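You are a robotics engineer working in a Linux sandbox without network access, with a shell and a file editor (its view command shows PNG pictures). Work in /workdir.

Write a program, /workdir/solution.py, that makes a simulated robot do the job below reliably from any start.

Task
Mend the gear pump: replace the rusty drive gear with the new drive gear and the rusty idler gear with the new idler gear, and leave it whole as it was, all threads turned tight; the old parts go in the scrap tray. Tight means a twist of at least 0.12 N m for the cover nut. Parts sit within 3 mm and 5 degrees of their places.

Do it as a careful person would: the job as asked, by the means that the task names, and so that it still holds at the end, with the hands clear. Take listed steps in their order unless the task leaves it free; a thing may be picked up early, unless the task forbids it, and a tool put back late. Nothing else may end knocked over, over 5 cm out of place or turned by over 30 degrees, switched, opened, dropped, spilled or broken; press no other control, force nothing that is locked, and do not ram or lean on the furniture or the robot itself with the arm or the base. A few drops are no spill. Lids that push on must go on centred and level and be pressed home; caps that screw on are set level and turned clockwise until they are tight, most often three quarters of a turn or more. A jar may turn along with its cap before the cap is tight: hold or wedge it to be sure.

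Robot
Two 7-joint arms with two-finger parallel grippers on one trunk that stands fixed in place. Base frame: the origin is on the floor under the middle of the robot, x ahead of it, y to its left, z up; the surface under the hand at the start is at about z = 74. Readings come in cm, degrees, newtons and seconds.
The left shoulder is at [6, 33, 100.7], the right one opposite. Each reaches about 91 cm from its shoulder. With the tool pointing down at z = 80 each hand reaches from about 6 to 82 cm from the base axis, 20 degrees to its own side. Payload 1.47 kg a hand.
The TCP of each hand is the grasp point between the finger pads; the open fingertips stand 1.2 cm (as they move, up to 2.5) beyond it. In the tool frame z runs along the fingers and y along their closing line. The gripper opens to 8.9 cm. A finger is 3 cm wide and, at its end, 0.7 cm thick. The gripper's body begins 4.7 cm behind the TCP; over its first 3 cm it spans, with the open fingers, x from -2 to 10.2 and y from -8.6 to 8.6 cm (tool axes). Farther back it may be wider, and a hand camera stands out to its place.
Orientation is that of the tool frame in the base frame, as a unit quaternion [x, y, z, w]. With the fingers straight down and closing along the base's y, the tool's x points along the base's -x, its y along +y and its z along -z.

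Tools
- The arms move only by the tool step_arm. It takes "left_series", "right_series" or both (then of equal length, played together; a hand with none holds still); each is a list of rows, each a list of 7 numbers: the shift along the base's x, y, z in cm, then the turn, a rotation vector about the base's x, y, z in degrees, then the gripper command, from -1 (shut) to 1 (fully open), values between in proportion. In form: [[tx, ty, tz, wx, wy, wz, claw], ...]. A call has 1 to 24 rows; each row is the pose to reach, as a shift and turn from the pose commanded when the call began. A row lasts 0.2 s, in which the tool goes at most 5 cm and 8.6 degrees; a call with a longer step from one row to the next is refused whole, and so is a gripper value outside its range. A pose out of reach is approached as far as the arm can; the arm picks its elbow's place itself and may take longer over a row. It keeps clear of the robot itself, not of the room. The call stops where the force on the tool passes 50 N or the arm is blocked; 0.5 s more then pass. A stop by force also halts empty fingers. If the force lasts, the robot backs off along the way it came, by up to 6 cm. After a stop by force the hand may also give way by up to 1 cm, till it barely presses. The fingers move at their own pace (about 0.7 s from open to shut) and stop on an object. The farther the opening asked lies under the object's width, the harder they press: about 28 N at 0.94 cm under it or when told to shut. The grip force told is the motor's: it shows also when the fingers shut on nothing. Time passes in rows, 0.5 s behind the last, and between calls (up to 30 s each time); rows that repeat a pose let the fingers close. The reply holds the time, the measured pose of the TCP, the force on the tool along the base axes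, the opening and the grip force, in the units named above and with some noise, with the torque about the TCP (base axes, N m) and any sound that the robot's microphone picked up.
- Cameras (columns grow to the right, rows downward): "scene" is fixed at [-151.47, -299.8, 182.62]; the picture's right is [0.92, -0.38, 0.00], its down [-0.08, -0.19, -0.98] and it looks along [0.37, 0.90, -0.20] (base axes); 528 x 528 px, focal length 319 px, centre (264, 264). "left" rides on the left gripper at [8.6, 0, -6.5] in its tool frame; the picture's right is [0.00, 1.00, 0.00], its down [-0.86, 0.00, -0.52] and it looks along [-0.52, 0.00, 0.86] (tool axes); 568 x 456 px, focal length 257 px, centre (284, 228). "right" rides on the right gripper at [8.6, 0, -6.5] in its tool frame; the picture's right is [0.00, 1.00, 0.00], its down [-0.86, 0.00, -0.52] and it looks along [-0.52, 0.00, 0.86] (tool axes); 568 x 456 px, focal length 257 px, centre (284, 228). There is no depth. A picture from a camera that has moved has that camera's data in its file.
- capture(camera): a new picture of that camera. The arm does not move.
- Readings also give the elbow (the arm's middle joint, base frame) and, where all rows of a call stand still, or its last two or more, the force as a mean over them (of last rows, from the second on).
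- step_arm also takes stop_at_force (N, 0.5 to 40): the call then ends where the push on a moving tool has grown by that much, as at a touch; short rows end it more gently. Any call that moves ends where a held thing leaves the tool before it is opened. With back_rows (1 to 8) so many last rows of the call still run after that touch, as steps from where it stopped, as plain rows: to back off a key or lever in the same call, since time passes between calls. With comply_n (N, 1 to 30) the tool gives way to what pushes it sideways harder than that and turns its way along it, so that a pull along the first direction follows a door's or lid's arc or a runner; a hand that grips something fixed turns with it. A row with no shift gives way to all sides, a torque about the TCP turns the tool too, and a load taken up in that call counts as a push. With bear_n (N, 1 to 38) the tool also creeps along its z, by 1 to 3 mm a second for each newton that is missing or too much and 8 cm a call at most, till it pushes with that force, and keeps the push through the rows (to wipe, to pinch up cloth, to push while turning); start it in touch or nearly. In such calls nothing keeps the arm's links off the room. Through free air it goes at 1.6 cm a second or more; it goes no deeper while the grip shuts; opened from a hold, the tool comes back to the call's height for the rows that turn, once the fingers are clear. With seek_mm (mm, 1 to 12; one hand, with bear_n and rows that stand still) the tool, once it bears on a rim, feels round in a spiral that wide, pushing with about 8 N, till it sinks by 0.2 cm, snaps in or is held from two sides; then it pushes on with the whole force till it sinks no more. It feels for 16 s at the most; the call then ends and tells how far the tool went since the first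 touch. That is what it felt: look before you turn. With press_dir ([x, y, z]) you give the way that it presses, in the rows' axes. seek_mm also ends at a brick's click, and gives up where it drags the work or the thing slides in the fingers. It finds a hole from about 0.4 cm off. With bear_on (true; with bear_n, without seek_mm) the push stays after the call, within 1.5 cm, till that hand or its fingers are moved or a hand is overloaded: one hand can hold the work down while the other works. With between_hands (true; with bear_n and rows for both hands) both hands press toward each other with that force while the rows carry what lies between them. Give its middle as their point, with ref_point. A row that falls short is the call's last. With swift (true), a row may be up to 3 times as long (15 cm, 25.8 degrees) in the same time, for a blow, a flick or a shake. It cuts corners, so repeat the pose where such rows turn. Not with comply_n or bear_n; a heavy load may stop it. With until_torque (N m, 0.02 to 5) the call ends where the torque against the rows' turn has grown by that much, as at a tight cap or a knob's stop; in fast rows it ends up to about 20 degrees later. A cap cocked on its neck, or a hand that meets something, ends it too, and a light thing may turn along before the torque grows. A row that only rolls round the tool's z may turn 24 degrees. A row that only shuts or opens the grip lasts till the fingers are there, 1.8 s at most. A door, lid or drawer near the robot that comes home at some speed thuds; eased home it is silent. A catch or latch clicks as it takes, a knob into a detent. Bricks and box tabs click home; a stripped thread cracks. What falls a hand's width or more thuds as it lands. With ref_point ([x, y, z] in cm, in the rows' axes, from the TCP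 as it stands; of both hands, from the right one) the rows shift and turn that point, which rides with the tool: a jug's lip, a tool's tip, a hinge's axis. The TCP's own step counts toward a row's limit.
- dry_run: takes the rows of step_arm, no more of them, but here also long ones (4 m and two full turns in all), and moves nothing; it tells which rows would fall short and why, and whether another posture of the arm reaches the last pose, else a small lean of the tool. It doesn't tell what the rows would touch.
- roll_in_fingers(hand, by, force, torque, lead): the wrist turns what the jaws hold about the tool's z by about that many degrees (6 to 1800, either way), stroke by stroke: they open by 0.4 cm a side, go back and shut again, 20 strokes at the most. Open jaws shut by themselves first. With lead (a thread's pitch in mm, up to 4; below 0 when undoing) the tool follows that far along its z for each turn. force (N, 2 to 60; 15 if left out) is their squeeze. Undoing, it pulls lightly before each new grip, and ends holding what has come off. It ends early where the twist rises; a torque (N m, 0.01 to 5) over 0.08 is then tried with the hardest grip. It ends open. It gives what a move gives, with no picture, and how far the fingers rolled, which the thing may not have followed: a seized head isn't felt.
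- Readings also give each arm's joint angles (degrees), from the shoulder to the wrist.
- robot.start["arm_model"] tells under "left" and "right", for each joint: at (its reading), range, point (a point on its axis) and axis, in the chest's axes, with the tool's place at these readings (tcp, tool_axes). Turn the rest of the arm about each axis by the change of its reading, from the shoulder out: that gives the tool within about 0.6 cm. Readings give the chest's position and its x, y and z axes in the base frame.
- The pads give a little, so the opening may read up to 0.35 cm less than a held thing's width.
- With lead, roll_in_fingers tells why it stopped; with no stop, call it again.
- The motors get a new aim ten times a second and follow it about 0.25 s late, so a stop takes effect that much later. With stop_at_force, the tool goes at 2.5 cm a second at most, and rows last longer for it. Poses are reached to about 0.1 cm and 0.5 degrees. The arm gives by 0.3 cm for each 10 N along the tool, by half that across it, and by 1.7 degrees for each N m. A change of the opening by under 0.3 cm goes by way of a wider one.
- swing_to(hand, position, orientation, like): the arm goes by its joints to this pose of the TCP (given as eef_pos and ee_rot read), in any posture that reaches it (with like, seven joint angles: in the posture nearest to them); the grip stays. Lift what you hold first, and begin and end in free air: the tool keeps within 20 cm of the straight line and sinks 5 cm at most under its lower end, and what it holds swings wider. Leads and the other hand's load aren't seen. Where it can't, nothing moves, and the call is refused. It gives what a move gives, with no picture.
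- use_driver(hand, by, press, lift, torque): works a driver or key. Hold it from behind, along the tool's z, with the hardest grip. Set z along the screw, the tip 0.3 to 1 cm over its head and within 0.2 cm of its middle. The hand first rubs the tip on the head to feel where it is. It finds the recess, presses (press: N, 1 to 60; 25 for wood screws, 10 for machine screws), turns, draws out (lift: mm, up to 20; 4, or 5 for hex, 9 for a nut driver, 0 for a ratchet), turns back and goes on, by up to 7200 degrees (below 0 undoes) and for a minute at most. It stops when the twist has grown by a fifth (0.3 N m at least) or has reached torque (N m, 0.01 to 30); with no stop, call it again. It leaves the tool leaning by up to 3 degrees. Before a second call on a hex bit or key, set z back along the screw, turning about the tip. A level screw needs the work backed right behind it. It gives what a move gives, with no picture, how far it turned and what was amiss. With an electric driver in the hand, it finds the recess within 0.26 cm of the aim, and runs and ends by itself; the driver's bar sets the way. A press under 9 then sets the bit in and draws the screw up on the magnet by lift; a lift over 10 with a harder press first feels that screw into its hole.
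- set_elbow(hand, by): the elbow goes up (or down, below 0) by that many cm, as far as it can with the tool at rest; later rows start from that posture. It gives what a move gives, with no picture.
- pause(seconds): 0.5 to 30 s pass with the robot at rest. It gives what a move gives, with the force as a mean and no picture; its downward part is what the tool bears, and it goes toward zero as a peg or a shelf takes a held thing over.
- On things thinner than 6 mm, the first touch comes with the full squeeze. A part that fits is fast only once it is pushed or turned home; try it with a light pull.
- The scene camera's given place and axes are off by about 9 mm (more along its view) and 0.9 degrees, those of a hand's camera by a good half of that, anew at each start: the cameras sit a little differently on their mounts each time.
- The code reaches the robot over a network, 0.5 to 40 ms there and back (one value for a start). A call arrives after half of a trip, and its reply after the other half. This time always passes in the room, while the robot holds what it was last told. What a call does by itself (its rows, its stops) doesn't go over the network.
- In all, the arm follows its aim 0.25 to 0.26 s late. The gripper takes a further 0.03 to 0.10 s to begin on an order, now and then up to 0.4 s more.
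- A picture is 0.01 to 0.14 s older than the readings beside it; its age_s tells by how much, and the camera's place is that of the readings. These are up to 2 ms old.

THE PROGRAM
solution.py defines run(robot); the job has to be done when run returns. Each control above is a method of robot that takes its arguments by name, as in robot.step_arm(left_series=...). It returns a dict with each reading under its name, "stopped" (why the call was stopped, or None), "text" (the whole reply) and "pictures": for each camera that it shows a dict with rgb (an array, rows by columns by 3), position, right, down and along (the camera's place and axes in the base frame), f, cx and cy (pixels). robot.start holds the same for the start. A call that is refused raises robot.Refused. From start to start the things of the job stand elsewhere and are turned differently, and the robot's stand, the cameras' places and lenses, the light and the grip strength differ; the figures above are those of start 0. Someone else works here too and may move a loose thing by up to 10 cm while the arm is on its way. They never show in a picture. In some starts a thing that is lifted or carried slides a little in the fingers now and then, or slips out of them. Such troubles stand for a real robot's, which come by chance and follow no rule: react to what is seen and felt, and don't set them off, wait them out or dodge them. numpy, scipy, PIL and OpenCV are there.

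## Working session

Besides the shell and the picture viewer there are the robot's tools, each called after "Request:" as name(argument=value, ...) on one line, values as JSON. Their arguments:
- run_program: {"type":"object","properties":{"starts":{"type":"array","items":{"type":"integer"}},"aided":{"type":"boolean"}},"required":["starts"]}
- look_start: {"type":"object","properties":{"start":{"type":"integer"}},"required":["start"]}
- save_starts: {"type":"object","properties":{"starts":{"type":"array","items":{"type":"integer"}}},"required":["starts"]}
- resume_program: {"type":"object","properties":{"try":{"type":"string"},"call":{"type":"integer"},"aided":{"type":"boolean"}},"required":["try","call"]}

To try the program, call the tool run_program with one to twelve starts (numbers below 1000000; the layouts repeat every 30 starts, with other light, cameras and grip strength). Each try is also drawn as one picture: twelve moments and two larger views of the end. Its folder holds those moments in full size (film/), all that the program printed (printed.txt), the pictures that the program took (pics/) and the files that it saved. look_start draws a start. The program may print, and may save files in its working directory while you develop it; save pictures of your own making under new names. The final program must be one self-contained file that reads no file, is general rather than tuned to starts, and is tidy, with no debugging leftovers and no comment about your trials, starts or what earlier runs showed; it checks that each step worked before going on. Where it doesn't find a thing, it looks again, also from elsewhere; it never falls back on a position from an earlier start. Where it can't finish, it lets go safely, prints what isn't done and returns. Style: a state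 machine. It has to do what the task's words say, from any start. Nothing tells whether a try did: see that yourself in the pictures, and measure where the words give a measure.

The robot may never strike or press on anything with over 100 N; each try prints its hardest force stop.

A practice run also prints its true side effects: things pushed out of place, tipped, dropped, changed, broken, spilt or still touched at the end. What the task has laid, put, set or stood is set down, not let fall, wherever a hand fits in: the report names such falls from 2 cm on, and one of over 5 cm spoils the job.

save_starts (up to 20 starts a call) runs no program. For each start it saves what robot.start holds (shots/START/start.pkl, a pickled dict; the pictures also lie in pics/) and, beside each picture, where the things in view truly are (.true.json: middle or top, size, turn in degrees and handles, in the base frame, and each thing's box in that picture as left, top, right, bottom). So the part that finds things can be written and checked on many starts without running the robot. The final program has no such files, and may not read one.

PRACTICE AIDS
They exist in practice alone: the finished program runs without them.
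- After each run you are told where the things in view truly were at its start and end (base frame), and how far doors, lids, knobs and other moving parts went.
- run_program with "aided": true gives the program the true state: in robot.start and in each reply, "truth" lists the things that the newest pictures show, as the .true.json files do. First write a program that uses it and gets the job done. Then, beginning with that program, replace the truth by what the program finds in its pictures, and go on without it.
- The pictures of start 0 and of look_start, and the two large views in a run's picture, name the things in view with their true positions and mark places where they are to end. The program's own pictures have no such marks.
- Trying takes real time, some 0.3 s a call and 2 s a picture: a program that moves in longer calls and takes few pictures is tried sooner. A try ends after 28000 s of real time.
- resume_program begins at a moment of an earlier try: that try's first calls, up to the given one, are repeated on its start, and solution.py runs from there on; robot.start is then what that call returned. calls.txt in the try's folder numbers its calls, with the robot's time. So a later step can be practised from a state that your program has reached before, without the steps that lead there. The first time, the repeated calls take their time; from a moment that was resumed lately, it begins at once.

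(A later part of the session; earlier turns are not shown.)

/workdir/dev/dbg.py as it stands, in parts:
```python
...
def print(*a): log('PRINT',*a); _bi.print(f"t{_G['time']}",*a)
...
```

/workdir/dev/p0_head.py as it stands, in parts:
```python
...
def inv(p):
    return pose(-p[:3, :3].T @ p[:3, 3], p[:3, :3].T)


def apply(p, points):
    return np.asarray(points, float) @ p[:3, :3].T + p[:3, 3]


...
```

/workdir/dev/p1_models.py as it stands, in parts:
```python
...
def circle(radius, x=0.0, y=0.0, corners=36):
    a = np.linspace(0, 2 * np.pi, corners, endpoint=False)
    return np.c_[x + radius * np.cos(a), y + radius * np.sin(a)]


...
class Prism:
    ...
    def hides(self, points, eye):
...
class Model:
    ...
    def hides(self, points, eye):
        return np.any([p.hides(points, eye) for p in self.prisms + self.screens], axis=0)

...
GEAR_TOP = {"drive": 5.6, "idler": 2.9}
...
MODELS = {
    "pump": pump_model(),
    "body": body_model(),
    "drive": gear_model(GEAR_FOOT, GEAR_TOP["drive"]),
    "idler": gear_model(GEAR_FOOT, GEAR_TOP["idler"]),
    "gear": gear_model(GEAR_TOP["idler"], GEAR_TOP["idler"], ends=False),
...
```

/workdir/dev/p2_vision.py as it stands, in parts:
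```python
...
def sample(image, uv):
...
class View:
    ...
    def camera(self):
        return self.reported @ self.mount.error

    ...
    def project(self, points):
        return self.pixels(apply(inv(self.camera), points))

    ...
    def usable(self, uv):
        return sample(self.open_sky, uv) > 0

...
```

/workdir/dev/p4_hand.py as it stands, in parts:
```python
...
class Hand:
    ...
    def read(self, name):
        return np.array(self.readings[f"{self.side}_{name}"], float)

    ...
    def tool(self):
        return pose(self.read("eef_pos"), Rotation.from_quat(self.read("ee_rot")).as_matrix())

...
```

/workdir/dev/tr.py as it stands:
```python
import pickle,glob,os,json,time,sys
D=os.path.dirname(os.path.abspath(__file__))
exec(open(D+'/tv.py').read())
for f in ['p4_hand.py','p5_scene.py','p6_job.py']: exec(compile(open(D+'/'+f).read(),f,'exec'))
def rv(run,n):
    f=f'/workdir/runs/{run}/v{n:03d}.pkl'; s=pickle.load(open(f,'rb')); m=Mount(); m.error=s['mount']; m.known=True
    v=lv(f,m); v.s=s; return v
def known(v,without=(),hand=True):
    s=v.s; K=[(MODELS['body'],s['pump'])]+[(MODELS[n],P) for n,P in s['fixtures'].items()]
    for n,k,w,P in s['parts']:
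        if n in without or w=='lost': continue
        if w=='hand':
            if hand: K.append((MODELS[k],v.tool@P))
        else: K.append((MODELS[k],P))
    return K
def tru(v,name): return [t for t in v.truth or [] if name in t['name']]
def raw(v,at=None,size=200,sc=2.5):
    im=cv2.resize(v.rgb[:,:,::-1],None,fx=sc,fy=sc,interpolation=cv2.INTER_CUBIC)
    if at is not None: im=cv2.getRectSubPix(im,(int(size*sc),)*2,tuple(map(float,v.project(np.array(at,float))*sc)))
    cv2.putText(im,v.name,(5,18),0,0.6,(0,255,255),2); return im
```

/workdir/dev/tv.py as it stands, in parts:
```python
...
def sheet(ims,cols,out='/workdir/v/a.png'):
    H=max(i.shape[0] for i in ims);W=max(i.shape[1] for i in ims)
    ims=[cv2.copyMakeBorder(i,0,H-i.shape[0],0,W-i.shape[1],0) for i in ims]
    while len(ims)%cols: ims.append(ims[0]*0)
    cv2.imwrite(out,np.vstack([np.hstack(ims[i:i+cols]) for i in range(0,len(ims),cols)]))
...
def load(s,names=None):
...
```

```bash
cd /workdir/dev; python3 -c "
import pickle,numpy as np
L=pickle.load(open('layouts.pkl','rb'))
for n in sorted(L):
    T=L[n]; c=np.array(T['pump cover']['centre'])
    f=lambda k:(np.array(T[k]['centre'])-[c[0],c[1],74]).round(1).tolist()+[T[k]['yaw'],T[k]['tilt']] if k in T else None
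    print(n,c[:2],'D',f('new drive gear'),'I',f('new idler gear'),'T',f('scrap tray')[:4])
print(T.keys())
"; cat ../runs/013_start4/printed.txt | head -40; ls ../runs/013_start4 | head -100 | tr '\n' ' '
```

```text
0 [51.   3.5] D [16.2, -13.5, 4.7, 68.0, 0] I [13.3, 5.2, 3.4, -139.0, 0] T [-11.0, -26.0, 1.7, -90.0]
1 [61.  18.5] D [14.1, 8.2, 4.7, -117.0, 0] I [-1.8, -17.5, 2.5, -1.0, 118] T [-11.3, -26.0, 1.7, -88.0]
2 [46.   8.5] D [15.3, -26.6, 4.7, -24.0, 0] I [-2.0, -20.5, 2.4, 63.0, 125] T [-11.5, -26.0, 1.7, -88.0]
3 [51.   8.5] D [9.1, -1.0, 4.7, 64.0, 0] I [-11.3, 3.2, 3.4, 115.0, 0] T [-11.0, -26.0, 1.7, -90.0]
4 [51.  13.5] D [-3.7, 12.6, 4.7, 28.0, 0] I [10.3, -0.9, 3.4, -70.0, 0] T [-11.0, -26.0, 1.7, -90.0]
5 [51.  13.5] D [4.0, 14.1, 4.7, -157.0, 0] I [-12.7, -9.8, 3.4, 83.0, 0] T [-11.0, -26.0, 1.7, -90.0]
6 [46.  13.5] D [-0.4, 15.1, 4.7, -170.0, 0] I [11.1, -8.6, 3.4, -174.0, 0] T [-11.0, -26.0, 1.7, -90.0]
7 [56.  -1.5] D [5.2, 14.6, 4.7, 68.0, 0] I [-1.4, -22.9, 2.1, 96.0, 90] T [-12.3, -26.0, 1.7, -93.0]
8 [61.   8.5] D [8.5, 3.4, 4.7, -150.0, 0] I [9.4, -3.1, 3.4, -178.0, 0] T [-11.0, -26.0, 1.7, -90.0]
9 [61.   8.5] D [1.7, -26.3, 4.7, -130.0, 0] I [-7.2, -7.2, 3.4, -179.0, 0] T [-11.0, -26.0, 1.7, -90.0]
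10 [51.   8.5] D [-1.8, -30.5, 2.7, -97.0, 64] I [-7.8, 12.0, 3.4, -162.0, 0] T [-11.4, -25.9, 1.7, -91.0]
11 [56.   3.5] D [1.7, 12.3, 4.7, 92.0, 0] I [12.0, -24.8, 3.4, 141.0, 0] T [-11.0, -26.0, 1.7, -90.0]
12 [56.   3.5] D [-10.2, -0.8, 4.7, 38.0, 0] I [12.3, -6.3, 3.4, -159.0, 0] T [-11.0, -26.0, 1.7, -90.0]
13 [46.   3.5] D [6.9, -7.5, 4.7, 124.0, 0] I [-9.7, 3.8, 3.4, -166.0, 0] T [-11.0, -26.0, 1.7, -90.0]
14 [51.   8.5] D [15.0, -25.8, 4.7, 58.0, 0] I [-11.7, 1.8, 3.4, 69.0, 0] T [-11.0, -26.0, 1.7, -90.0]
15 [56.   8.5] D [12.7, -10.2, 4.7, -141.0, 0] I [-2.0, -24.0, 2.4, -33.0, 125] T [-11.5, -26.0, 1.7, -89.0]
16 [46.   3.5] D [10.7, -0.3, 4.7, -122.0, 0] I [-7.3, -4.9, 3.4, -135.0, 0] T [-11.0, -26.0, 1.7, -90.0]
17 [61.   3.5] D [6.7, 14.0, 4.7, -86.0, 0] I [12.0, 1.3, 3.4, 104.0, 0] T [-11.0, -26.0, 1.7, -90.0]
18 [51.   8.5] D [1.3, -27.4, 4.7, 111.0, 0] I [16.1, -24.6, 2.1, 92.0, 90] T [-11.0, -26.0, 1.7, -90.0]
19 [56.   3.5] D [14.2, -0.8, 4.7, -115.0, 0] I [-2.1, -17.5, 2.4, -69.0, 125] T [-11.5, -26.0, 1.7, -87.0]
20 [56.  18.5] D [-12.7, -2.2, 4.7, -108.0, 0] I [12.9, -23.8, 3.4, 41.0, 0] T [-11.0, -26.0, 1.7, -90.0]
21 [51.   8.5] D [12.7, -0.3, 4.7, 17.0, 0] I [12.8, -17.2, 3.4, -112.0, 0] T [-11.0, -26.0, 1.7, -90.0]
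22 [51.  -1.5] D [-10.1, -7.2, 4.7, -14.0, 0] I [-2.0, -23.3, 2.5, -97.0, 126] T [-11.8, -25.9, 1.7, -88.0]
23 [51.   8.5] D [20.0, -16.4, 4.7, -13.0, 0] I [17.4, -29.4, 2.4, 156.0, 125] T [-11.0, -26.0, 1.7, -90.0]
24 [51.   3.5] D [10.7, -10.1, 4.7, 144.0, 0] I [-11.7, -2.0, 3.4, 78.0, 0] T [-11.0, -26.0, 1.7, -90.0]
25 [51.   3.5] D [-0.4, -28.8, 4.7, 6.0, 0] I [11.0, 2.4, 3.4, 10.0, 0] T [-11.0, -26.0, 1.7, -90.0]
26 [56.   8.5] D [15.5, 1.8, 4.7, -143.0, 0] I [1.6, -21.8, 3.4, -122.0, 0] T [-11.0, -26.0, 1.7, -90.0]
27 [61.   8.5] D [13.8, -9.6, 4.7, 127.0, 0] I [12.8, 8.3, 3.4, 47.0, 0] T [-11.0, -26.0, 1.7, -90.0]
28 [46.  -1.5] D [-0.9, -29.2, 2.5, -99.0, 67] I [-14.8, -4.4, 3.4, -63.0, 0] T [-11.4, -25.9, 1.7, -91.0]
29 [51.   8.5] D [0.9, -15.2, 4.7, -3.0, 0] I [13.9, -2.2, 3.4, -45.0, 0] T [-11.0, -26.0, 1.7, -90.0]
dict_keys(['new drive gear', 'new idler gear', 'wear plate', 'pump cover', 'cover nut', 'rusty drive gear', 'scrap', 'scrap tray'])
t707.4 The pump is mended.
calls.txt film film.png log.txt pics printed.txt s0068_unscrew.b64 s0095_set_aside.b64 s0103_unscrew.b64 s0130_set_aside.b64 s0138_pick_up.b64 s0146_set_aside.b64 s0154_pick_up.b64 s0162_set_aside.b64 s0170_pick_up.b64 s0178_scrap.b64 s0193_pick_up.b64 s0201_scrap.b64 s0211_pick_up.b64 s0221_mount.b64 s0244_pick_up.b64 s0254_mount.b64 s0287_pick_up.b64 s0297_mount.b64 s0309_pick_up.b64 s0319_mount.b64 s0331_pick_up.b64 s0341_mount.b64 s0374_tighten.b64 s0406_pick_up.b64 s0416_mount.b64 s0425_tighten.b64 s0456_finish.b64 solution.py v001.pkl v002.pkl v003.pkl v004.pkl v005.pkl v006.pkl v007.pkl v008.pkl v009.pkl v010.pkl v011.pkl v012.pkl v013.pkl v014.pkl v015.pkl v016.pkl v017.pkl v018.pkl v019.pkl v020.pkl v021.pkl v022.pkl v023.pkl v024.pkl v025.pkl v026.pkl v027.pkl v028.pkl v029.pkl v030.pkl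 v031.pkl v032.pkl v033.pkl v034.pkl v035.pkl v036.pkl v037.pkl v038.pkl v039.pkl v040.pkl v041.pkl v042.pkl v043.pkl v044.pkl 
```

```bash
cd /workdir/dev; cat ../runs/014_start4/log.txt | cut -c1-330 | sed -e 's/stopped in row/SR/' | awk 'NR<=14 || /SEEK|height|TRIAL|ELBOW|REFIT/' | cut -c1-300 | head -120
```

```text
[223 t 383.9 r 475]    step_ l n8  [51.06 15.22 95.42] F [0.2, 0.8, -2.2] T [0.0, -0.02, 0.0] op 1.39 27.7 j [98, 38, -92, 112, 40, 74, 23] 
[224 t 385.2 r 477]    set_e l n0 {'by': 15} [51.07 15.23 95.42] F [0.0, 0.6, -1.6] T [-0.01, -0.01, 0.02] op 1.39 28.1 j [87, 10, -69, 114, 11, 63, 44] 
[224 t 385.2 r 477] ELBOW [11.46, 26.39, 129.17] head pan, tilt: [6.1, 55.9]
[226 t 386.2 r 479]   LOOK 26 left
[226 t 386.2 r 479]   REFIT new drive gear held score 0.40 change [-0.07 -0.04  0.1 ] [ 0.   1.4 -0.9] mid [50.98 15.15 92.13] y0.9 t1.5 TRUE [51.1, 15.3, 92.2] y0.0 t0
[226 t 386.2 r 479] TRIAL new drive gear [0, 0, 0, 0, 0, 0] tool [51.02 15.31 83.57]
[227 t 387.3 r 481]    step_ l n2  [51.1  15.22 87.9 ] F [-1.1, -0.6, -1.5] T [0.04, -0.03, 0.02] op 1.39 27.8 j [80, 19, -62, 120, 21, 53, 37] 
[228 t 391.1 r 484]    step_ l n17 {'stop_at_force': 4} [50.99 15.29 83.8 ] F [-1.0, 0.0, -2.4] T [-0.01, 0.03, 0.0] op 1.39 28.3 j [75, 23, -56, 122, 26, 48, 33] SR 16 (left hand): FORCE; lies on the row's line, as far along as the tool got
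[228 t 391.1 r 484]    height 0.23 off [-0.03 -0.02]
[229 t 393.4 r 486]    step_ l n9 {'stop_at_force': 15} [50.95 15.32 87.99] F [-0.2, -0.5, -2.1] T [0.01, 0.03, -0.01] op 1.39 28.0 j [79, 18, -61, 120, 19, 53, 38] 
[231 t 394.5 r 488]   LOOK 27 left
[231 t 394.5 r 488]   REFIT new drive gear held score 0.51 change [ 0.05 -0.04 -0.04] [ 0.1 -1.5 -0.2] mid [50.98 15.35 84.93] y0.3 t1.4 TRUE [51.0, 15.4, 84.8] y0.0 t1
[231 t 394.5 r 488] TRIAL new drive gear [0.25, 0, 0, 0, 0, 0] tool [51.27 15.31 83.57]
[232 t 395.4 r 489]    step_ l n1  [51.29 15.4  88.06] F [0.1, 0.1, -2.7] T [0.0, -0.01, 0.0] op 1.39 28.0 j [78, 18, -60, 120, 20, 53, 37] 
[233 t 397.6 r 491]    height 2.62 off [-0.04 -0.01]
[234 t 401.5 r 495]    SEEK , tilt: [6.1, 55.9] / SR 2 (left hand): it sank and bears again, or is held from two sides; the commanded pose is now the measured one
[234 t 401.5 r 495]    height -0.06 off [-0.37 -0.03]
[237 t 404.9 r 499]   REFIT new drive gear held score 0.50 change [ 0.08 -0.05 -0.05] [ 0.1 -0.8  0.8] mid [51.07 15.28 84.92] y-0.6 t0.5 TRUE [51.1, 15.3, 84.8] y-1.0 t0
[237 t 404.9 r 499] TRIAL new drive gear [0, -0.38, 0, 0, 0, 0] tool [51.02 14.93 83.57]
[239 t 407.9 r 501]    height 2.87 off [ 0.01 -0.  ]
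[240 t 413.9 r 507]    SEEK , tilt: [6.1, 55.9] / SR 2 (left hand): it sank and bears again, or is held from two sides; the commanded pose is now the measured one
[240 t 413.9 r 507]    height -0.07 off [-0.08  0.33]
[243 t 417.2 r 512]   REFIT new drive gear held score 0.49 change [ 0.07 -0.05 -0.09] [ 0.1 -1.   1.3] mid [51.04 15.32 84.87] y-1.4 t0.9 TRUE [51.1, 15.3, 84.8] y-2.0 t0
[243 t 417.2 r 512] TRIAL new drive gear [0, 0, 0, 0, 3, 0] tool [51.22 15.31 83.57]
[245 t 420.8 r 516]    height 1.92 off [0.06 0.02]
[246 t 426.9 r 526]    SEEK , tilt: [6.1, 55.9] / SR 2 (left hand): it sank and bears again, or is held from two sides; the commanded pose is now the measured one
[246 t 426.9 r 526]    height -0.06 off [-0.15 -0.03]
[249 t 430.3 r 533]   REFIT new drive gear held score 0.48 change [ 0.11 -0.04 -0.1 ] [-0.1  0.3  1.6] mid [51.09 15.37 84.96] y0.0 t1.9 TRUE [51.1, 15.4, 84.9] y-1.0 t1
[249 t 430.3 r 533] TRIAL new drive gear [0, 0, 0, 0, 0, 0] tool [51.02 15.31 83.57]
[251 t 435.2 r 540]    height -0.07 off [-0.04 -0.03]
[255 t 438.4 r 544]   REFIT new drive gear  score 0.62 change [-0.   -0.04 -0.05] [ 0.  -0.1 -2.4] mid [51.   15.28 80.41] y-2.4 t0.1 TRUE [51.0, 15.3, 80.3] y-2.0 t0
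[259 t 441.7 r 549]   REFIT new idler gear  score 0.63 change [-0.01 -0.   -0.  ] [ 0.  -0.  -0.3] mid [61.26 12.58 77.49] y20.3 t0.0 TRUE [61.3, 12.6, 77.4] y-70.0 t0
[268 t 453.0 r 561] ELBOW [13.37, 28.19, 129.4] head pan, tilt: [6.1, 55.9]
[270 t 454.0 r 563]   REFIT new idler gear held score 0.46 change [ 0.04 -0.04  0.  ] [-0.  -0.4 -0.8] mid [51.14 11.64 90.92] y-104.1 t0.4 TRUE [51.1, 11.6, 90.9] y165.0 t0
[270 t 454.0 r 563] TRIAL new idler gear [0, 0, 0, 0, 0, 0] tool [51.   11.73 83.44]
[272 t 459.2 r 568]    height 0.00 off [ 0.01 -0.04]
[275 t 462.7 r 574]   REFIT new idler gear held score 0.52 change [ 0.07 -0.02 -0.07] [-0.1 -0.4 -1.4] mid [51.02 11.7  83.48] y-103.5 t0.4 TRUE [51.0, 11.7, 83.3] y165.0 t0
[275 t 462.7 r 574] TRIAL new idler gear [0, 0, 0, 0, 0, 8] tool [51.   11.73 83.44]
[277 t 466.5 r 578]    height 1.76 off [ 0.04 -0.03]
[278 t 475.1 r 587]    SEEK , tilt: [6.1, 55.9] / SR 2 (left hand): it sank and bears again, or is held from two sides; the commanded pose is now the measured one
[278 t 475.1 r 587]    height 0.01 off [-0.12  0.  ]
[281 t 478.4 r 593]   REFIT new idler gear held score 0.57 change [ 0.05 -0.05 -0.02] [ 0.  -0.3 -1.2] mid [51.   11.65 83.55] y-95.5 t1.1 TRUE [51.0, 11.7, 83.4] y174.0 t1
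[281 t 478.4 r 593] TRIAL new idler gear [-0.2, 0.2, 0, 0, 0, 0] tool [50.8  11.93 83.44]
[283 t 481.5 r 597]    height 2.91 off [-0.04 -0.02]
[284 t 485.3 r 604]    SEEK , tilt: [6.1, 55.9] / SR 2 (left hand): it sank and bears again, or is held from two sides; the commanded pose is now the measured one
[284 t 485.3 r 604]    height -0.02 off [ 0.15 -0.18]
[287 t 488.7 r 610]   REFIT new idler gear held score 0.56 change [ 0.04 -0.04 -0.01] [ 0.1 -0.4 -2.6] mid [51.02 11.78 83.49] y-102.4 t0.3 TRUE [51.0, 11.8, 83.4] y167.0 t0
[287 t 488.7 r 610] TRIAL new idler gear [0, 0, 0, 0, 0, 0] tool [51.   11.73 83.44]
[289 t 493.6 r 616]    height -0.02 off [-0.03  0.05]
[293 t 497.0 r 621]   REFIT new idler gear  score 0.58 change [ 0.01  0.   -0.02] [ 0.  -0.   2.3] mid [51.01 11.72 79.08] y-102.7 t0.0 TRUE [51.0, 11.7, 79.0] y167.0 t0
[297 t 502.1 r 627]   REFIT wear plate  score 0.51 change [ 0.21 -0.06 -0.01] [ 0. -0. -0.] mid [38.17 34.95 74.5 ] y-44.9 t0.2 TRUE [38.2, 35.0, 74.4] y-135.0 t0
[306 t 513.8 r 643] ELBOW [14.62, 28.78, 128.82] head pan, tilt: [6.1, 55.9]
[308 t 514.8 r 646]   REFIT wear plate held score 0.63 change [-0.08 -0.04  0.11] [ 0.1 -0.   0.1] mid [51.23 13.45 87.94] y-0.3 t0.4 TRUE [51.3, 13.6, 88.0] y-90.0 t0
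[308 t 514.8 r 646] TRIAL wear plate [0.3, 0, 0, 0, 0, 0] tool [51.3  13.56 82.99]
[310 t 517.8 r 651]    height 4.60 off [ 0.04 -0.03]
[311 t 524.8 r 667]    SEEK , tilt: [6.1, 55.9] / SR 2 (left hand): it sank and bears again, or is held from two sides; the commanded pose is now the measured one
[311 t 524.8 r 667]    height 0.05 off [-0.33 -0.12]
[314 t 529.0 r 675]   REFIT wear plate held score 0.62 change [-0.05 -0.06  0.07] [-0.1  0.2 -0.1] mid [50.93 13.37 87.03] y0.5 t0.6 TRUE [51.0, 13.5, 87.0] y-90.0 t0
[314 t 529.0 r 675] TRIAL wear plate [0, 0, 0, 0, 0, 2.5] tool [51.   13.56 82.99]
[316 t 532.4 r 682]    height 3.69 off [ 0.07 -0.03]
[317 t 538.7 r 693]    SEEK , tilt: [6.1, 55.9] / SR 2 (left hand): it sank and bears again, or is held from two sides; the commanded pose is now the measured one
[317 t 538.7 r 693]    height 0.02 off [ 0.04 -0.09]
[320 t 542.9 r 702]   REFIT wear plate held score 0.62 change [-0.05 -0.05  0.05] [-0.  -1.8 -0.1] mid [51.06 13.41 87.01] y0.1 t0.8 TRUE [51.1, 13.5, 87.0] y-90.0 t0
[320 t 542.9 r 702] TRIAL wear plate [0, 0, 0, 0, 0, 0] tool [51.   13.56 82.99]
[322 t 548.6 r 712]    height 0.20 off [ 0.02 -0.06]
[326 t 551.8 r 716]   REFIT wear plate  score 0.80 change [ 0.03 -0.17 -0.21] [-0.  -0.   0.2] mid [51.04 13.35 80.8 ] y0.2 t0.0 TRUE [51.0, 13.5, 80.9] y-90.0 t0
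[330 t 555.5 r 721]   REFIT pump cover  score 0.46 change [ 0.02 -0.02 -0.  ] [ 0.  -0.  -0.1] mid [60.01 33.04 74.9 ] y0.0 t0.1 TRUE [60.1, 33.0, 75.0] y-90.0 t0
[339 t 567.0 r 736] ELBOW [14.34, 28.71, 128.99] head pan, tilt: [6.1, 55.9]
[341 t 568.0 r 738]   REFIT pump cover held score 0.56 change [-0.14 -0.03  0.07] [-0.4  0.5 -0.5] mid [51.02 13.42 88.14] y0.5 t0.7 TRUE [51.0, 13.5, 88.4] y-90.0 t0
[341 t 568.0 r 738] TRIAL pump cover [0, 0.3, 0, 0, 0, 0] tool [51.   13.78 83.85]
[343 t 571.2 r 744]    height 3.60 off [ 0.03 -0.05]
[344 t 575.6 r 756]    SEEK , tilt: [6.1, 55.9] / SR 2 (left hand): it sank and bears again, or is held from two sides; the commanded pose is now the measured one
[344 t 575.6 r 756]    height 0.03 off [ 0.04 -0.23]
[347 t 579.4 r 764]   REFIT pump cover held score 0.57 change [-0.14 -0.04  0.07] [-0.4  0.6 -0.4] mid [51.   13.45 87.4 ] y0.4 t0.6 TRUE [51.0, 13.6, 87.6] y-90.0 t0
[347 t 579.4 r 764] TRIAL pump cover [0.2, 0, 0, 0, 0, 2] tool [51.2  13.48 83.85]
[349 t 582.5 r 769]    height 3.56 off [-0.04  0.06]
[350 t 585.3 r 775]    SEEK , tilt: [6.1, 55.9] / SR 2 (left hand): it sank and bears again, or is held from two sides; the commanded pose is now the measured one
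[350 t 585.3 r 775]    height 2.41 off [-0.07  0.17]
[351 t 586.3 r 777]    height 2.41 off [-0.07  0.17]
[352 t 596.4 r 799]    SEEK , tilt: [6.1, 55.9] / SR 2 (left hand): it sank and bears again, or is held from two sides; the commanded pose is now the measured one
[352 t 596.4 r 799]    height 1.79 off [-0.19  0.16]
[353 t 597.6 r 803]    height 1.67 off [-0.17  0.17]
[354 t 606.1 r 834]    SEEK , tilt: [6.1, 55.9] / SR 2 (left hand): it sank and bears again, or is held from two sides; the commanded pose is now the measured one
[354 t 606.1 r 834]    height 0.03 off [-0.26  0.17]
[357 t 609.9 r 843]   REFIT pump cover held score 0.47 change [-0.28 -0.03  0.28] [-0.2  0.2 -0.1] mid [50.88 13.35 87.2 ] y0.1 t1.8 TRUE [50.9, 13.6, 87.7] y-90.0 t0
[357 t 609.9 r 843] TRIAL pump cover [0, 0, 0, 0, 0, 0] tool [51.   13.48 83.85]
[359 t 613.0 r 847]    height 3.42 off [-0.03 -0.03]
[360 t 632.2 r 913]    SEEK , tilt: [6.1, 55.9]
[360 t 632.2 r 913]    height -0.29 off [-0.05 -0.34]
[364 t 636.1 r 923]   REFIT pump cover  score 0.71 change [-0.11 -0.19 -0.31] [0.1 0.  0.3] mid [50.9  13.33 81.9 ] y0.3 t0.1 TRUE [50.9, 13.5, 82.4] y-90.0 t0
[368 t 639.3 r 927]   REFIT cover nut  score 0.66 change [ 0.02 -0.03 -0.  ] [ 0.  -0.   0.6] mid [38.06 13.02 74.85] y-179.6 t0.1 TRUE [38.1, 13.1, 74.7] y27.0 t0 | [38.1, 21.0, 74.7] y29.0 t0
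[377 t 650.6 r 941] ELBOW [13.0, 30.7, 129.41] head pan, tilt: [6.1, 55.9]
[379 t 651.6 r 944]   REFIT cover nut held score 0.47 change [-0.02 -0.    0.02] [-0.   1.4  3.6] mid [50.92 18.92 88.72] y176.8 t1.7 TRUE [50.9, 19.0, 88.6] y31.0 t0 | [38.1, 21.0, 74.7] y29.0 t0
[379 t 651.6 r 944] TRIAL cover nut [0, 0, 0, 0, 0, 0] tool [51.02 19.36 85.9 ]
[381 t 655.5 r 951]    height 1.29 off [ 0.06 -0.11]
[384 t 657.9 r 956]   REFIT cover nut held score 0.48 change [-0.05 -0.    0.05] [0.  1.5 3.8] mid [51.07 19.11 86.52] y176.5 t1.8 TRUE [51.1, 19.2, 86.5] y31.0 t0 | [38.1, 21.0, 74.7] y29.0 t0
[384 t 657.9 r 956] TRIAL cover nut [0.25, 0, 0, 0, 0, 0] tool [51.27 19.36 85.9 ]
[386 t 660.9 r 959]    height 1.34 off [ 0.09 -0.11]
[387 t 673.1 r 977]    SEEK , tilt: [6.1, 55.9] / SR 2 (left hand): it sank and bears again, or is held from two sides; the commanded pose is now the measured one
[387 t 673.1 r 977]    height 0.93 off [-0.26 -0.03]
[390 t 675.3 r 982]   REFIT cover nut held score 0.47 change [-0.14 -0.01  0.06] [-0.   0.5  4. ] mid [50.95 19.14 84.58] y176.2 t1.2 TRUE [51.0, 19.3, 84.6] y30.0 t0 | [38.1, 21.0, 74.7] y29.0 t0
[390 t 675.3 r 982] TRIAL cover nut [0, -0.35, 0, 0, 0, 0] tool [51.02 19.01 85.9 ]
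[392 t 678.2 r 987]    height 1.30 off [-0.01 -0.01]
[395 t 680.6 r 994]   REFIT cover nut held score 0.48 change [-0.02  0.   -0.05] [ 0.  -0.7  3. ] mid [51.01 18.9  86.69] y177.2 t0.7 TRUE [51.0, 19.0, 86.6] y30.0 t1 | [38.1, 21.0, 74.7] y29.0 t0
[395 t 680.6 r 994] TRIAL cover nut [0, 0, 0, 3, 0, 0] tool [51.02 19.21 85.9 ]
[397 t 683.9 r 999]    height 0.90 off [-0.    0.02]
[400 t 686.1 r1003]   REFIT cover nut held score 0.42 change [-0.02 -0.   -0.05] [ 0.  -1.2  4.6] mid [51.01 19.25 84.66] y175.7 t2.0 TRUE [51.0, 19.3, 84.6] y30.0 t0 | [38.1, 21.0, 74.7] y29.0 t0
[400 t 686.1 r1003] TRIAL cover nut [0, 0, 0, 0, 0, 0] tool [51.02 19.36 85.9 ]
```

```bash
cd /workdir/dev; grep -n -B6 -A12 -i "slip" ../runs/011_start0/log.txt | cut -c1-300 | head -60; tail -25 ../runs/014_start4/log.txt | cut -c1-260
```

```text
683-[345 t 425.1 r 677]    step_ l n1  [51.01  3.33 88.23] F [-0.5, 0.3, -0.3] T [0.01, 0.02, 0.01] op 7.21 0.1 j [95, 51, -80, 104, 54, 73, 89] 
684-[346 t 427.2 r 680]    step_ l n8 {'stop_at_force': 6} [50.94  3.27 84.2 ] F [0.8, 0.0, -0.7] T [0.0, -0.01, 0.0] op 7.21 0.1 j [94, 55, -77, 106, 58, 70, 87] 
685-[347 t 427.9 r 681]    step_ l n1  [51.02  3.42 83.94] F [-0.7, -0.6, -0.8] T [0.06, -0.03, 0.03] op 7.21 0.1 j [94, 55, -77, 106, 58, 70, 87] 
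686-[348 t 428.8 r 681]    step_ l n1  [50.9   3.45 83.78] F [-0.7, -0.1, 0.3] T [-0.03, -0.03, -0.04] op 7.21 0.0 j [93, 55, -76, 106, 58, 70, 87] 
687-[349 t 430.1 r 686]    step_ l n2  [50.95  3.42 83.83] F [1.59, -0.65, 0.91] T [0.04, 0.08, 0.0] op 5.59 27.6 j [93, 55, -76, 106, 58, 70, 87] 
688-[350 t 433.3 r 692]    step_ l n10 {'stop_at_force': 15} [50.97  3.51 88.64] F [0.1, -0.8, -0.6] T [-0.01, 0.02, 0.01] op 0.02 22.9 j [95, 52, -81, 104, 54, 75, 89] stopped in row 10 (left hand): the held thing left the tool; the commanded pose is now the measured one
689:[350 t 433.3 r 692] PRINT In pick_up: the pump cover slipped out of the fingers
690-[350 t 433.3 r 692] STATE recover pump cover
691-[351 t 434.4 r 693]    step_ l n2  [50.97  3.51 88.64] F [-0.01, -0.16, 0.27] T [0.0, 0.0, -0.02] op 2.98 0.1 j [95, 52, -81, 104, 54, 75, 89] 
692-[352 t 435.1 r 693]    step_ l n1  [50.93  3.54 90.04] F [-0.1, 0.0, 0.4] T [-0.02, -0.05, -0.01] op 2.98 0.0 j [95, 51, -82, 103, 52, 76, 90] 
693-[352 t 435.1 r 693] STATE hunt pump cover
694-[354 t 436.5 r 695]    step_ l n4  [50.88  3.62 97.17] F [0.3, 0.3, 0.2] T [0.03, 0.01, 0.01] op 8.86 0.1 j [96, 39, -82, 98, 40, 78, 48] 
695-[356 t 437.5 r 697]   LOOK 36 left
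696-[358 t 440.3 r 700]    step_ l n11  [46.45  6.21 96.49] F [-0.9, -1.0, -1.7] T [0.02, -0.06, 0.0] op 8.86 0.0 j [94, -13, -58, 129, -17, 44, -93] 
697-[360 t 441.3 r 702]   LOOK 37 left
698-[362 t 444.2 r 705]    step_ l n12  [42.49  8.93 94.46] F [0.6, 0.0, -0.2] T [-0.03, -0.02, 0.02] op 8.86 0.1 j [47, -21, -16, 154, -16, 17, 117] 
699-[364 t 445.2 r 708]   LOOK 38 left
700-[364 t 445.2 r 708]   STRANGERS [[55.5, -1.0]] 0.1s
701-[366 t 447.2 r 709]    step_ l n6  [55.53 -0.9  89.07] F [0.2, 0.0, -0.1] T [-0.03, 0.02, 0.0] op 8.86 0.0 j [51, 31, -21, 90, 12, 62, 67] 
[385 t 658.9 r 957]    step_ l n1  [51.36 19.28 88.76] F [0.2, 0.1, -0.2] T [0.01, 0.0, 0.02] op 1.7 27.8 j [24, 6, -8, 123, 1, 51, 76] 
[386 t 660.9 r 959]    step_ l n8 {'stop_at_force': 4} [51.36 19.25 87.24] F [0.2, 0.5, 0.4] T [0.02, 0.01, -0.01] op 1.7 28.0 j [24, 8, -8, 124, 1, 48, 76] stopped in row 7 (left hand): FORCE; lies on the row's line, as far along as the tool got
[386 t 660.9 r 959]    height 1.34 off [ 0.09 -0.11]
[387 t 673.1 r 977]    step_ l n2 {'bear_n': 8, 'seek_mm': 4, 'press_dir': [0, 0, -1]} [51.01 19.33 86.83] F [-0.21, 0.43, 7.42] T [-0.01, -0.03, 0.0] op 1.7 28.3 j [24, 7, -7, 126, 1, 47, 77] stopped in row 2 (left hand): it sank and bears again, or is held f
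[387 t 673.1 r 977]    SEEK , tilt: [6.1, 55.9] / stopped in row 2 (left hand): it sank and bears again, or is held from two sides; the commanded pose is now the measured one
[387 t 673.1 r 977]    height 0.93 off [-0.26 -0.03]
[388 t 674.2 r 980]    step_ l n4 {'stop_at_force': 15} [51.01 19.32 86.8 ] F [1.7, -0.3, -1.9] T [-0.02, -0.02, 0.01] op 1.7 27.9 j [24, 7, -7, 126, 1, 47, 77] stopped in row 3 (left hand): FORCE; lies on the row's line, as far along as the tool got
[390 t 675.3 r 982]   LOOK 51 left
[390 t 675.3 r 982]   REFIT cover nut held score 0.47 change [-0.14 -0.01  0.06] [-0.   0.5  4. ] mid [50.95 19.14 84.58] y176.2 t1.2 TRUE [51.0, 19.3, 84.6] y30.0 t0 | [38.1, 21.0, 74.7] y29.0 t0
[390 t 675.3 r 982] TRIAL cover nut [0, -0.35, 0, 0, 0, 0] tool [51.02 19.01 85.9 ]
[391 t 676.2 r 984]    step_ l n1  [51.02 18.98 88.92] F [-0.4, 0.3, 0.5] T [0.03, 0.01, 0.0] op 1.7 27.5 j [24, 6, -7, 124, 1, 51, 77] 
[392 t 678.2 r 987]    step_ l n8 {'stop_at_force': 4} [51.01 19.   87.2 ] F [-0.2, -0.6, 0.4] T [0.0, 0.01, -0.02] op 1.7 27.9 j [24, 7, -7, 125, 1, 48, 76] stopped in row 7 (left hand): FORCE; lies on the row's line, as far along as the tool got
[392 t 678.2 r 987]    height 1.30 off [-0.01 -0.01]
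[393 t 679.5 r 990]    step_ l n4 {'stop_at_force': 15} [51.   19.   88.82] F [0.6, -0.1, -0.9] T [0.01, -0.02, -0.03] op 1.7 27.8 j [24, 6, -7, 124, 1, 50, 77] 
[395 t 680.6 r 994]   LOOK 52 left
[395 t 680.6 r 994]   REFIT cover nut held score 0.48 change [-0.02  0.   -0.05] [ 0.  -0.7  3. ] mid [51.01 18.9  86.69] y177.2 t0.7 TRUE [51.0, 19.0, 86.6] y30.0 t1 | [38.1, 21.0, 74.7] y29.0 t0
[395 t 680.6 r 994] TRIAL cover nut [0, 0, 0, 3, 0, 0] tool [51.02 19.21 85.9 ]
[396 t 681.6 r 996]    step_ l n1  [51.11 19.15 88.87] F [-0.2, -0.8, -0.3] T [-0.01, 0.03, -0.02] op 1.7 28.4 j [25, 6, -7, 123, -3, 52, 80] 
[397 t 683.9 r 999]    step_ l n8 {'stop_at_force': 4} [51.02 19.23 86.8 ] F [0.9, -0.4, 0.5] T [-0.06, -0.05, -0.01] op 1.71 28.0 j [24, 8, -7, 124, -2, 48, 80] stopped in row 8 (left hand): FORCE; lies on the row's line, as far along as the tool got
[397 t 683.9 r 999]    height 0.90 off [-0.    0.02]
[398 t 685.1 r1001]    step_ l n4 {'stop_at_force': 15} [51.02 19.23 86.79] F [1.6, 0.4, -1.3] T [0.01, -0.01, -0.02] op 1.71 27.8 j [24, 8, -7, 124, -2, 48, 80] stopped in row 3 (left hand): FORCE; lies on the row's line, as far along as the tool got
[400 t 686.1 r1003]   LOOK 53 left
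[400 t 686.1 r1003]   REFIT cover nut held score 0.42 change [-0.02 -0.   -0.05] [ 0.  -1.2  4.6] mid [51.01 19.25 84.66] y175.7 t2.0 TRUE [51.0, 19.3, 84.6] y30.0 t0 | [38.1, 21.0, 74.7] y29.0 t0
[400 t 686.1 r1003] TRIAL cover nut [0, 0, 0, 0, 0, 0] tool [51.02 19.36 85.9 ]
[401 t 687.2 r1005]    step_ l n1  [51.02 19.28 87.1 ] F [1.6, 0.5, -1.6] T [-0.01, -0.02, 0.03] op 1.69 27.6 j [24, 8, -6, 125, 1, 48, 77] stopped in row 1 (left hand): the force on the tool passed its limit at 50 N (the readings are from after the stop); the
```

```bash
cd /workdir/dev; cat > t9.py <<'E'
exec(open('/workdir/dev/tr.py').read())
__file__='/workdir/dev/t9.py'
def col(v,P):
    pts=np.array([(x,y,1.0) for x,y in circle(1.15,corners=24)]); 
    uv=v.project(apply(P,pts)); k=v.usable(uv)&~MODELS['drive'].hides(pts+Z*.05,apply(inv(P),v.camera[:3,3]))
    w=np.median(v.warmth[v.wood]); 
    return np.median(sample(v.warmth,uv)[k]).round(2),np.median(sample(v.purple,uv)[k]).round(2),'wood',w.round(2),np.median(v.purple[v.wood]).round(2)
ims=[]
for n in range(22,34):
    v=rv('013_start4',n)
    for name,k,w,P in v.s['parts']:
        if k in GEAR_TOP and w!='lost':
            if w=='hand': P=v.tool@P
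            uv=v.project(P[:3,3])
            if 0<uv[0]<568 and 0<uv[1]<456 and w in('hand','bench'):
                try: print(n,name,w,col(v,P))
                except Exception as e: pass
    ims.append(raw(v,sc=0.8))
sheet(ims,4)
E
python3 -c "__file__='/workdir/dev/t9.py'; exec(open(__file__).read())" 2>/dev/null
```

```text
22 new drive gear bench (np.float32(0.08), np.float32(0.0), 'wood', np.float32(0.66), np.float32(-0.09))
23 rusty drive gear hand (np.float32(0.5), np.float32(0.21), 'wood', np.float32(0.65), np.float32(-0.07))
24 rusty idler gear hand (np.float32(0.37), np.float32(0.19), 'wood', np.float32(0.65), np.float32(-0.07))
25 new drive gear bench (np.float32(0.27), np.float32(-0.01), 'wood', np.float32(0.66), np.float32(-0.08))
25 new idler gear bench (np.float32(0.29), np.float32(-0.01), 'wood', np.float32(0.66), np.float32(-0.08))
26 new drive gear hand (np.float32(0.22), np.float32(0.0), 'wood', np.float32(0.66), np.float32(-0.09))
26 new idler gear bench (np.float32(0.26), np.float32(-0.01), 'wood', np.float32(0.66), np.float32(-0.09))
27 new idler gear bench (np.float32(0.22), np.float32(-0.0), 'wood', np.float32(0.66), np.float32(-0.09))
28 new idler gear bench (np.float32(0.25), np.float32(-0.0), 'wood', np.float32(0.66), np.float32(-0.08))
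29 new idler gear hand (np.float32(0.24), np.float32(-0.01), 'wood', np.float32(0.66), np.float32(-0.08))
```

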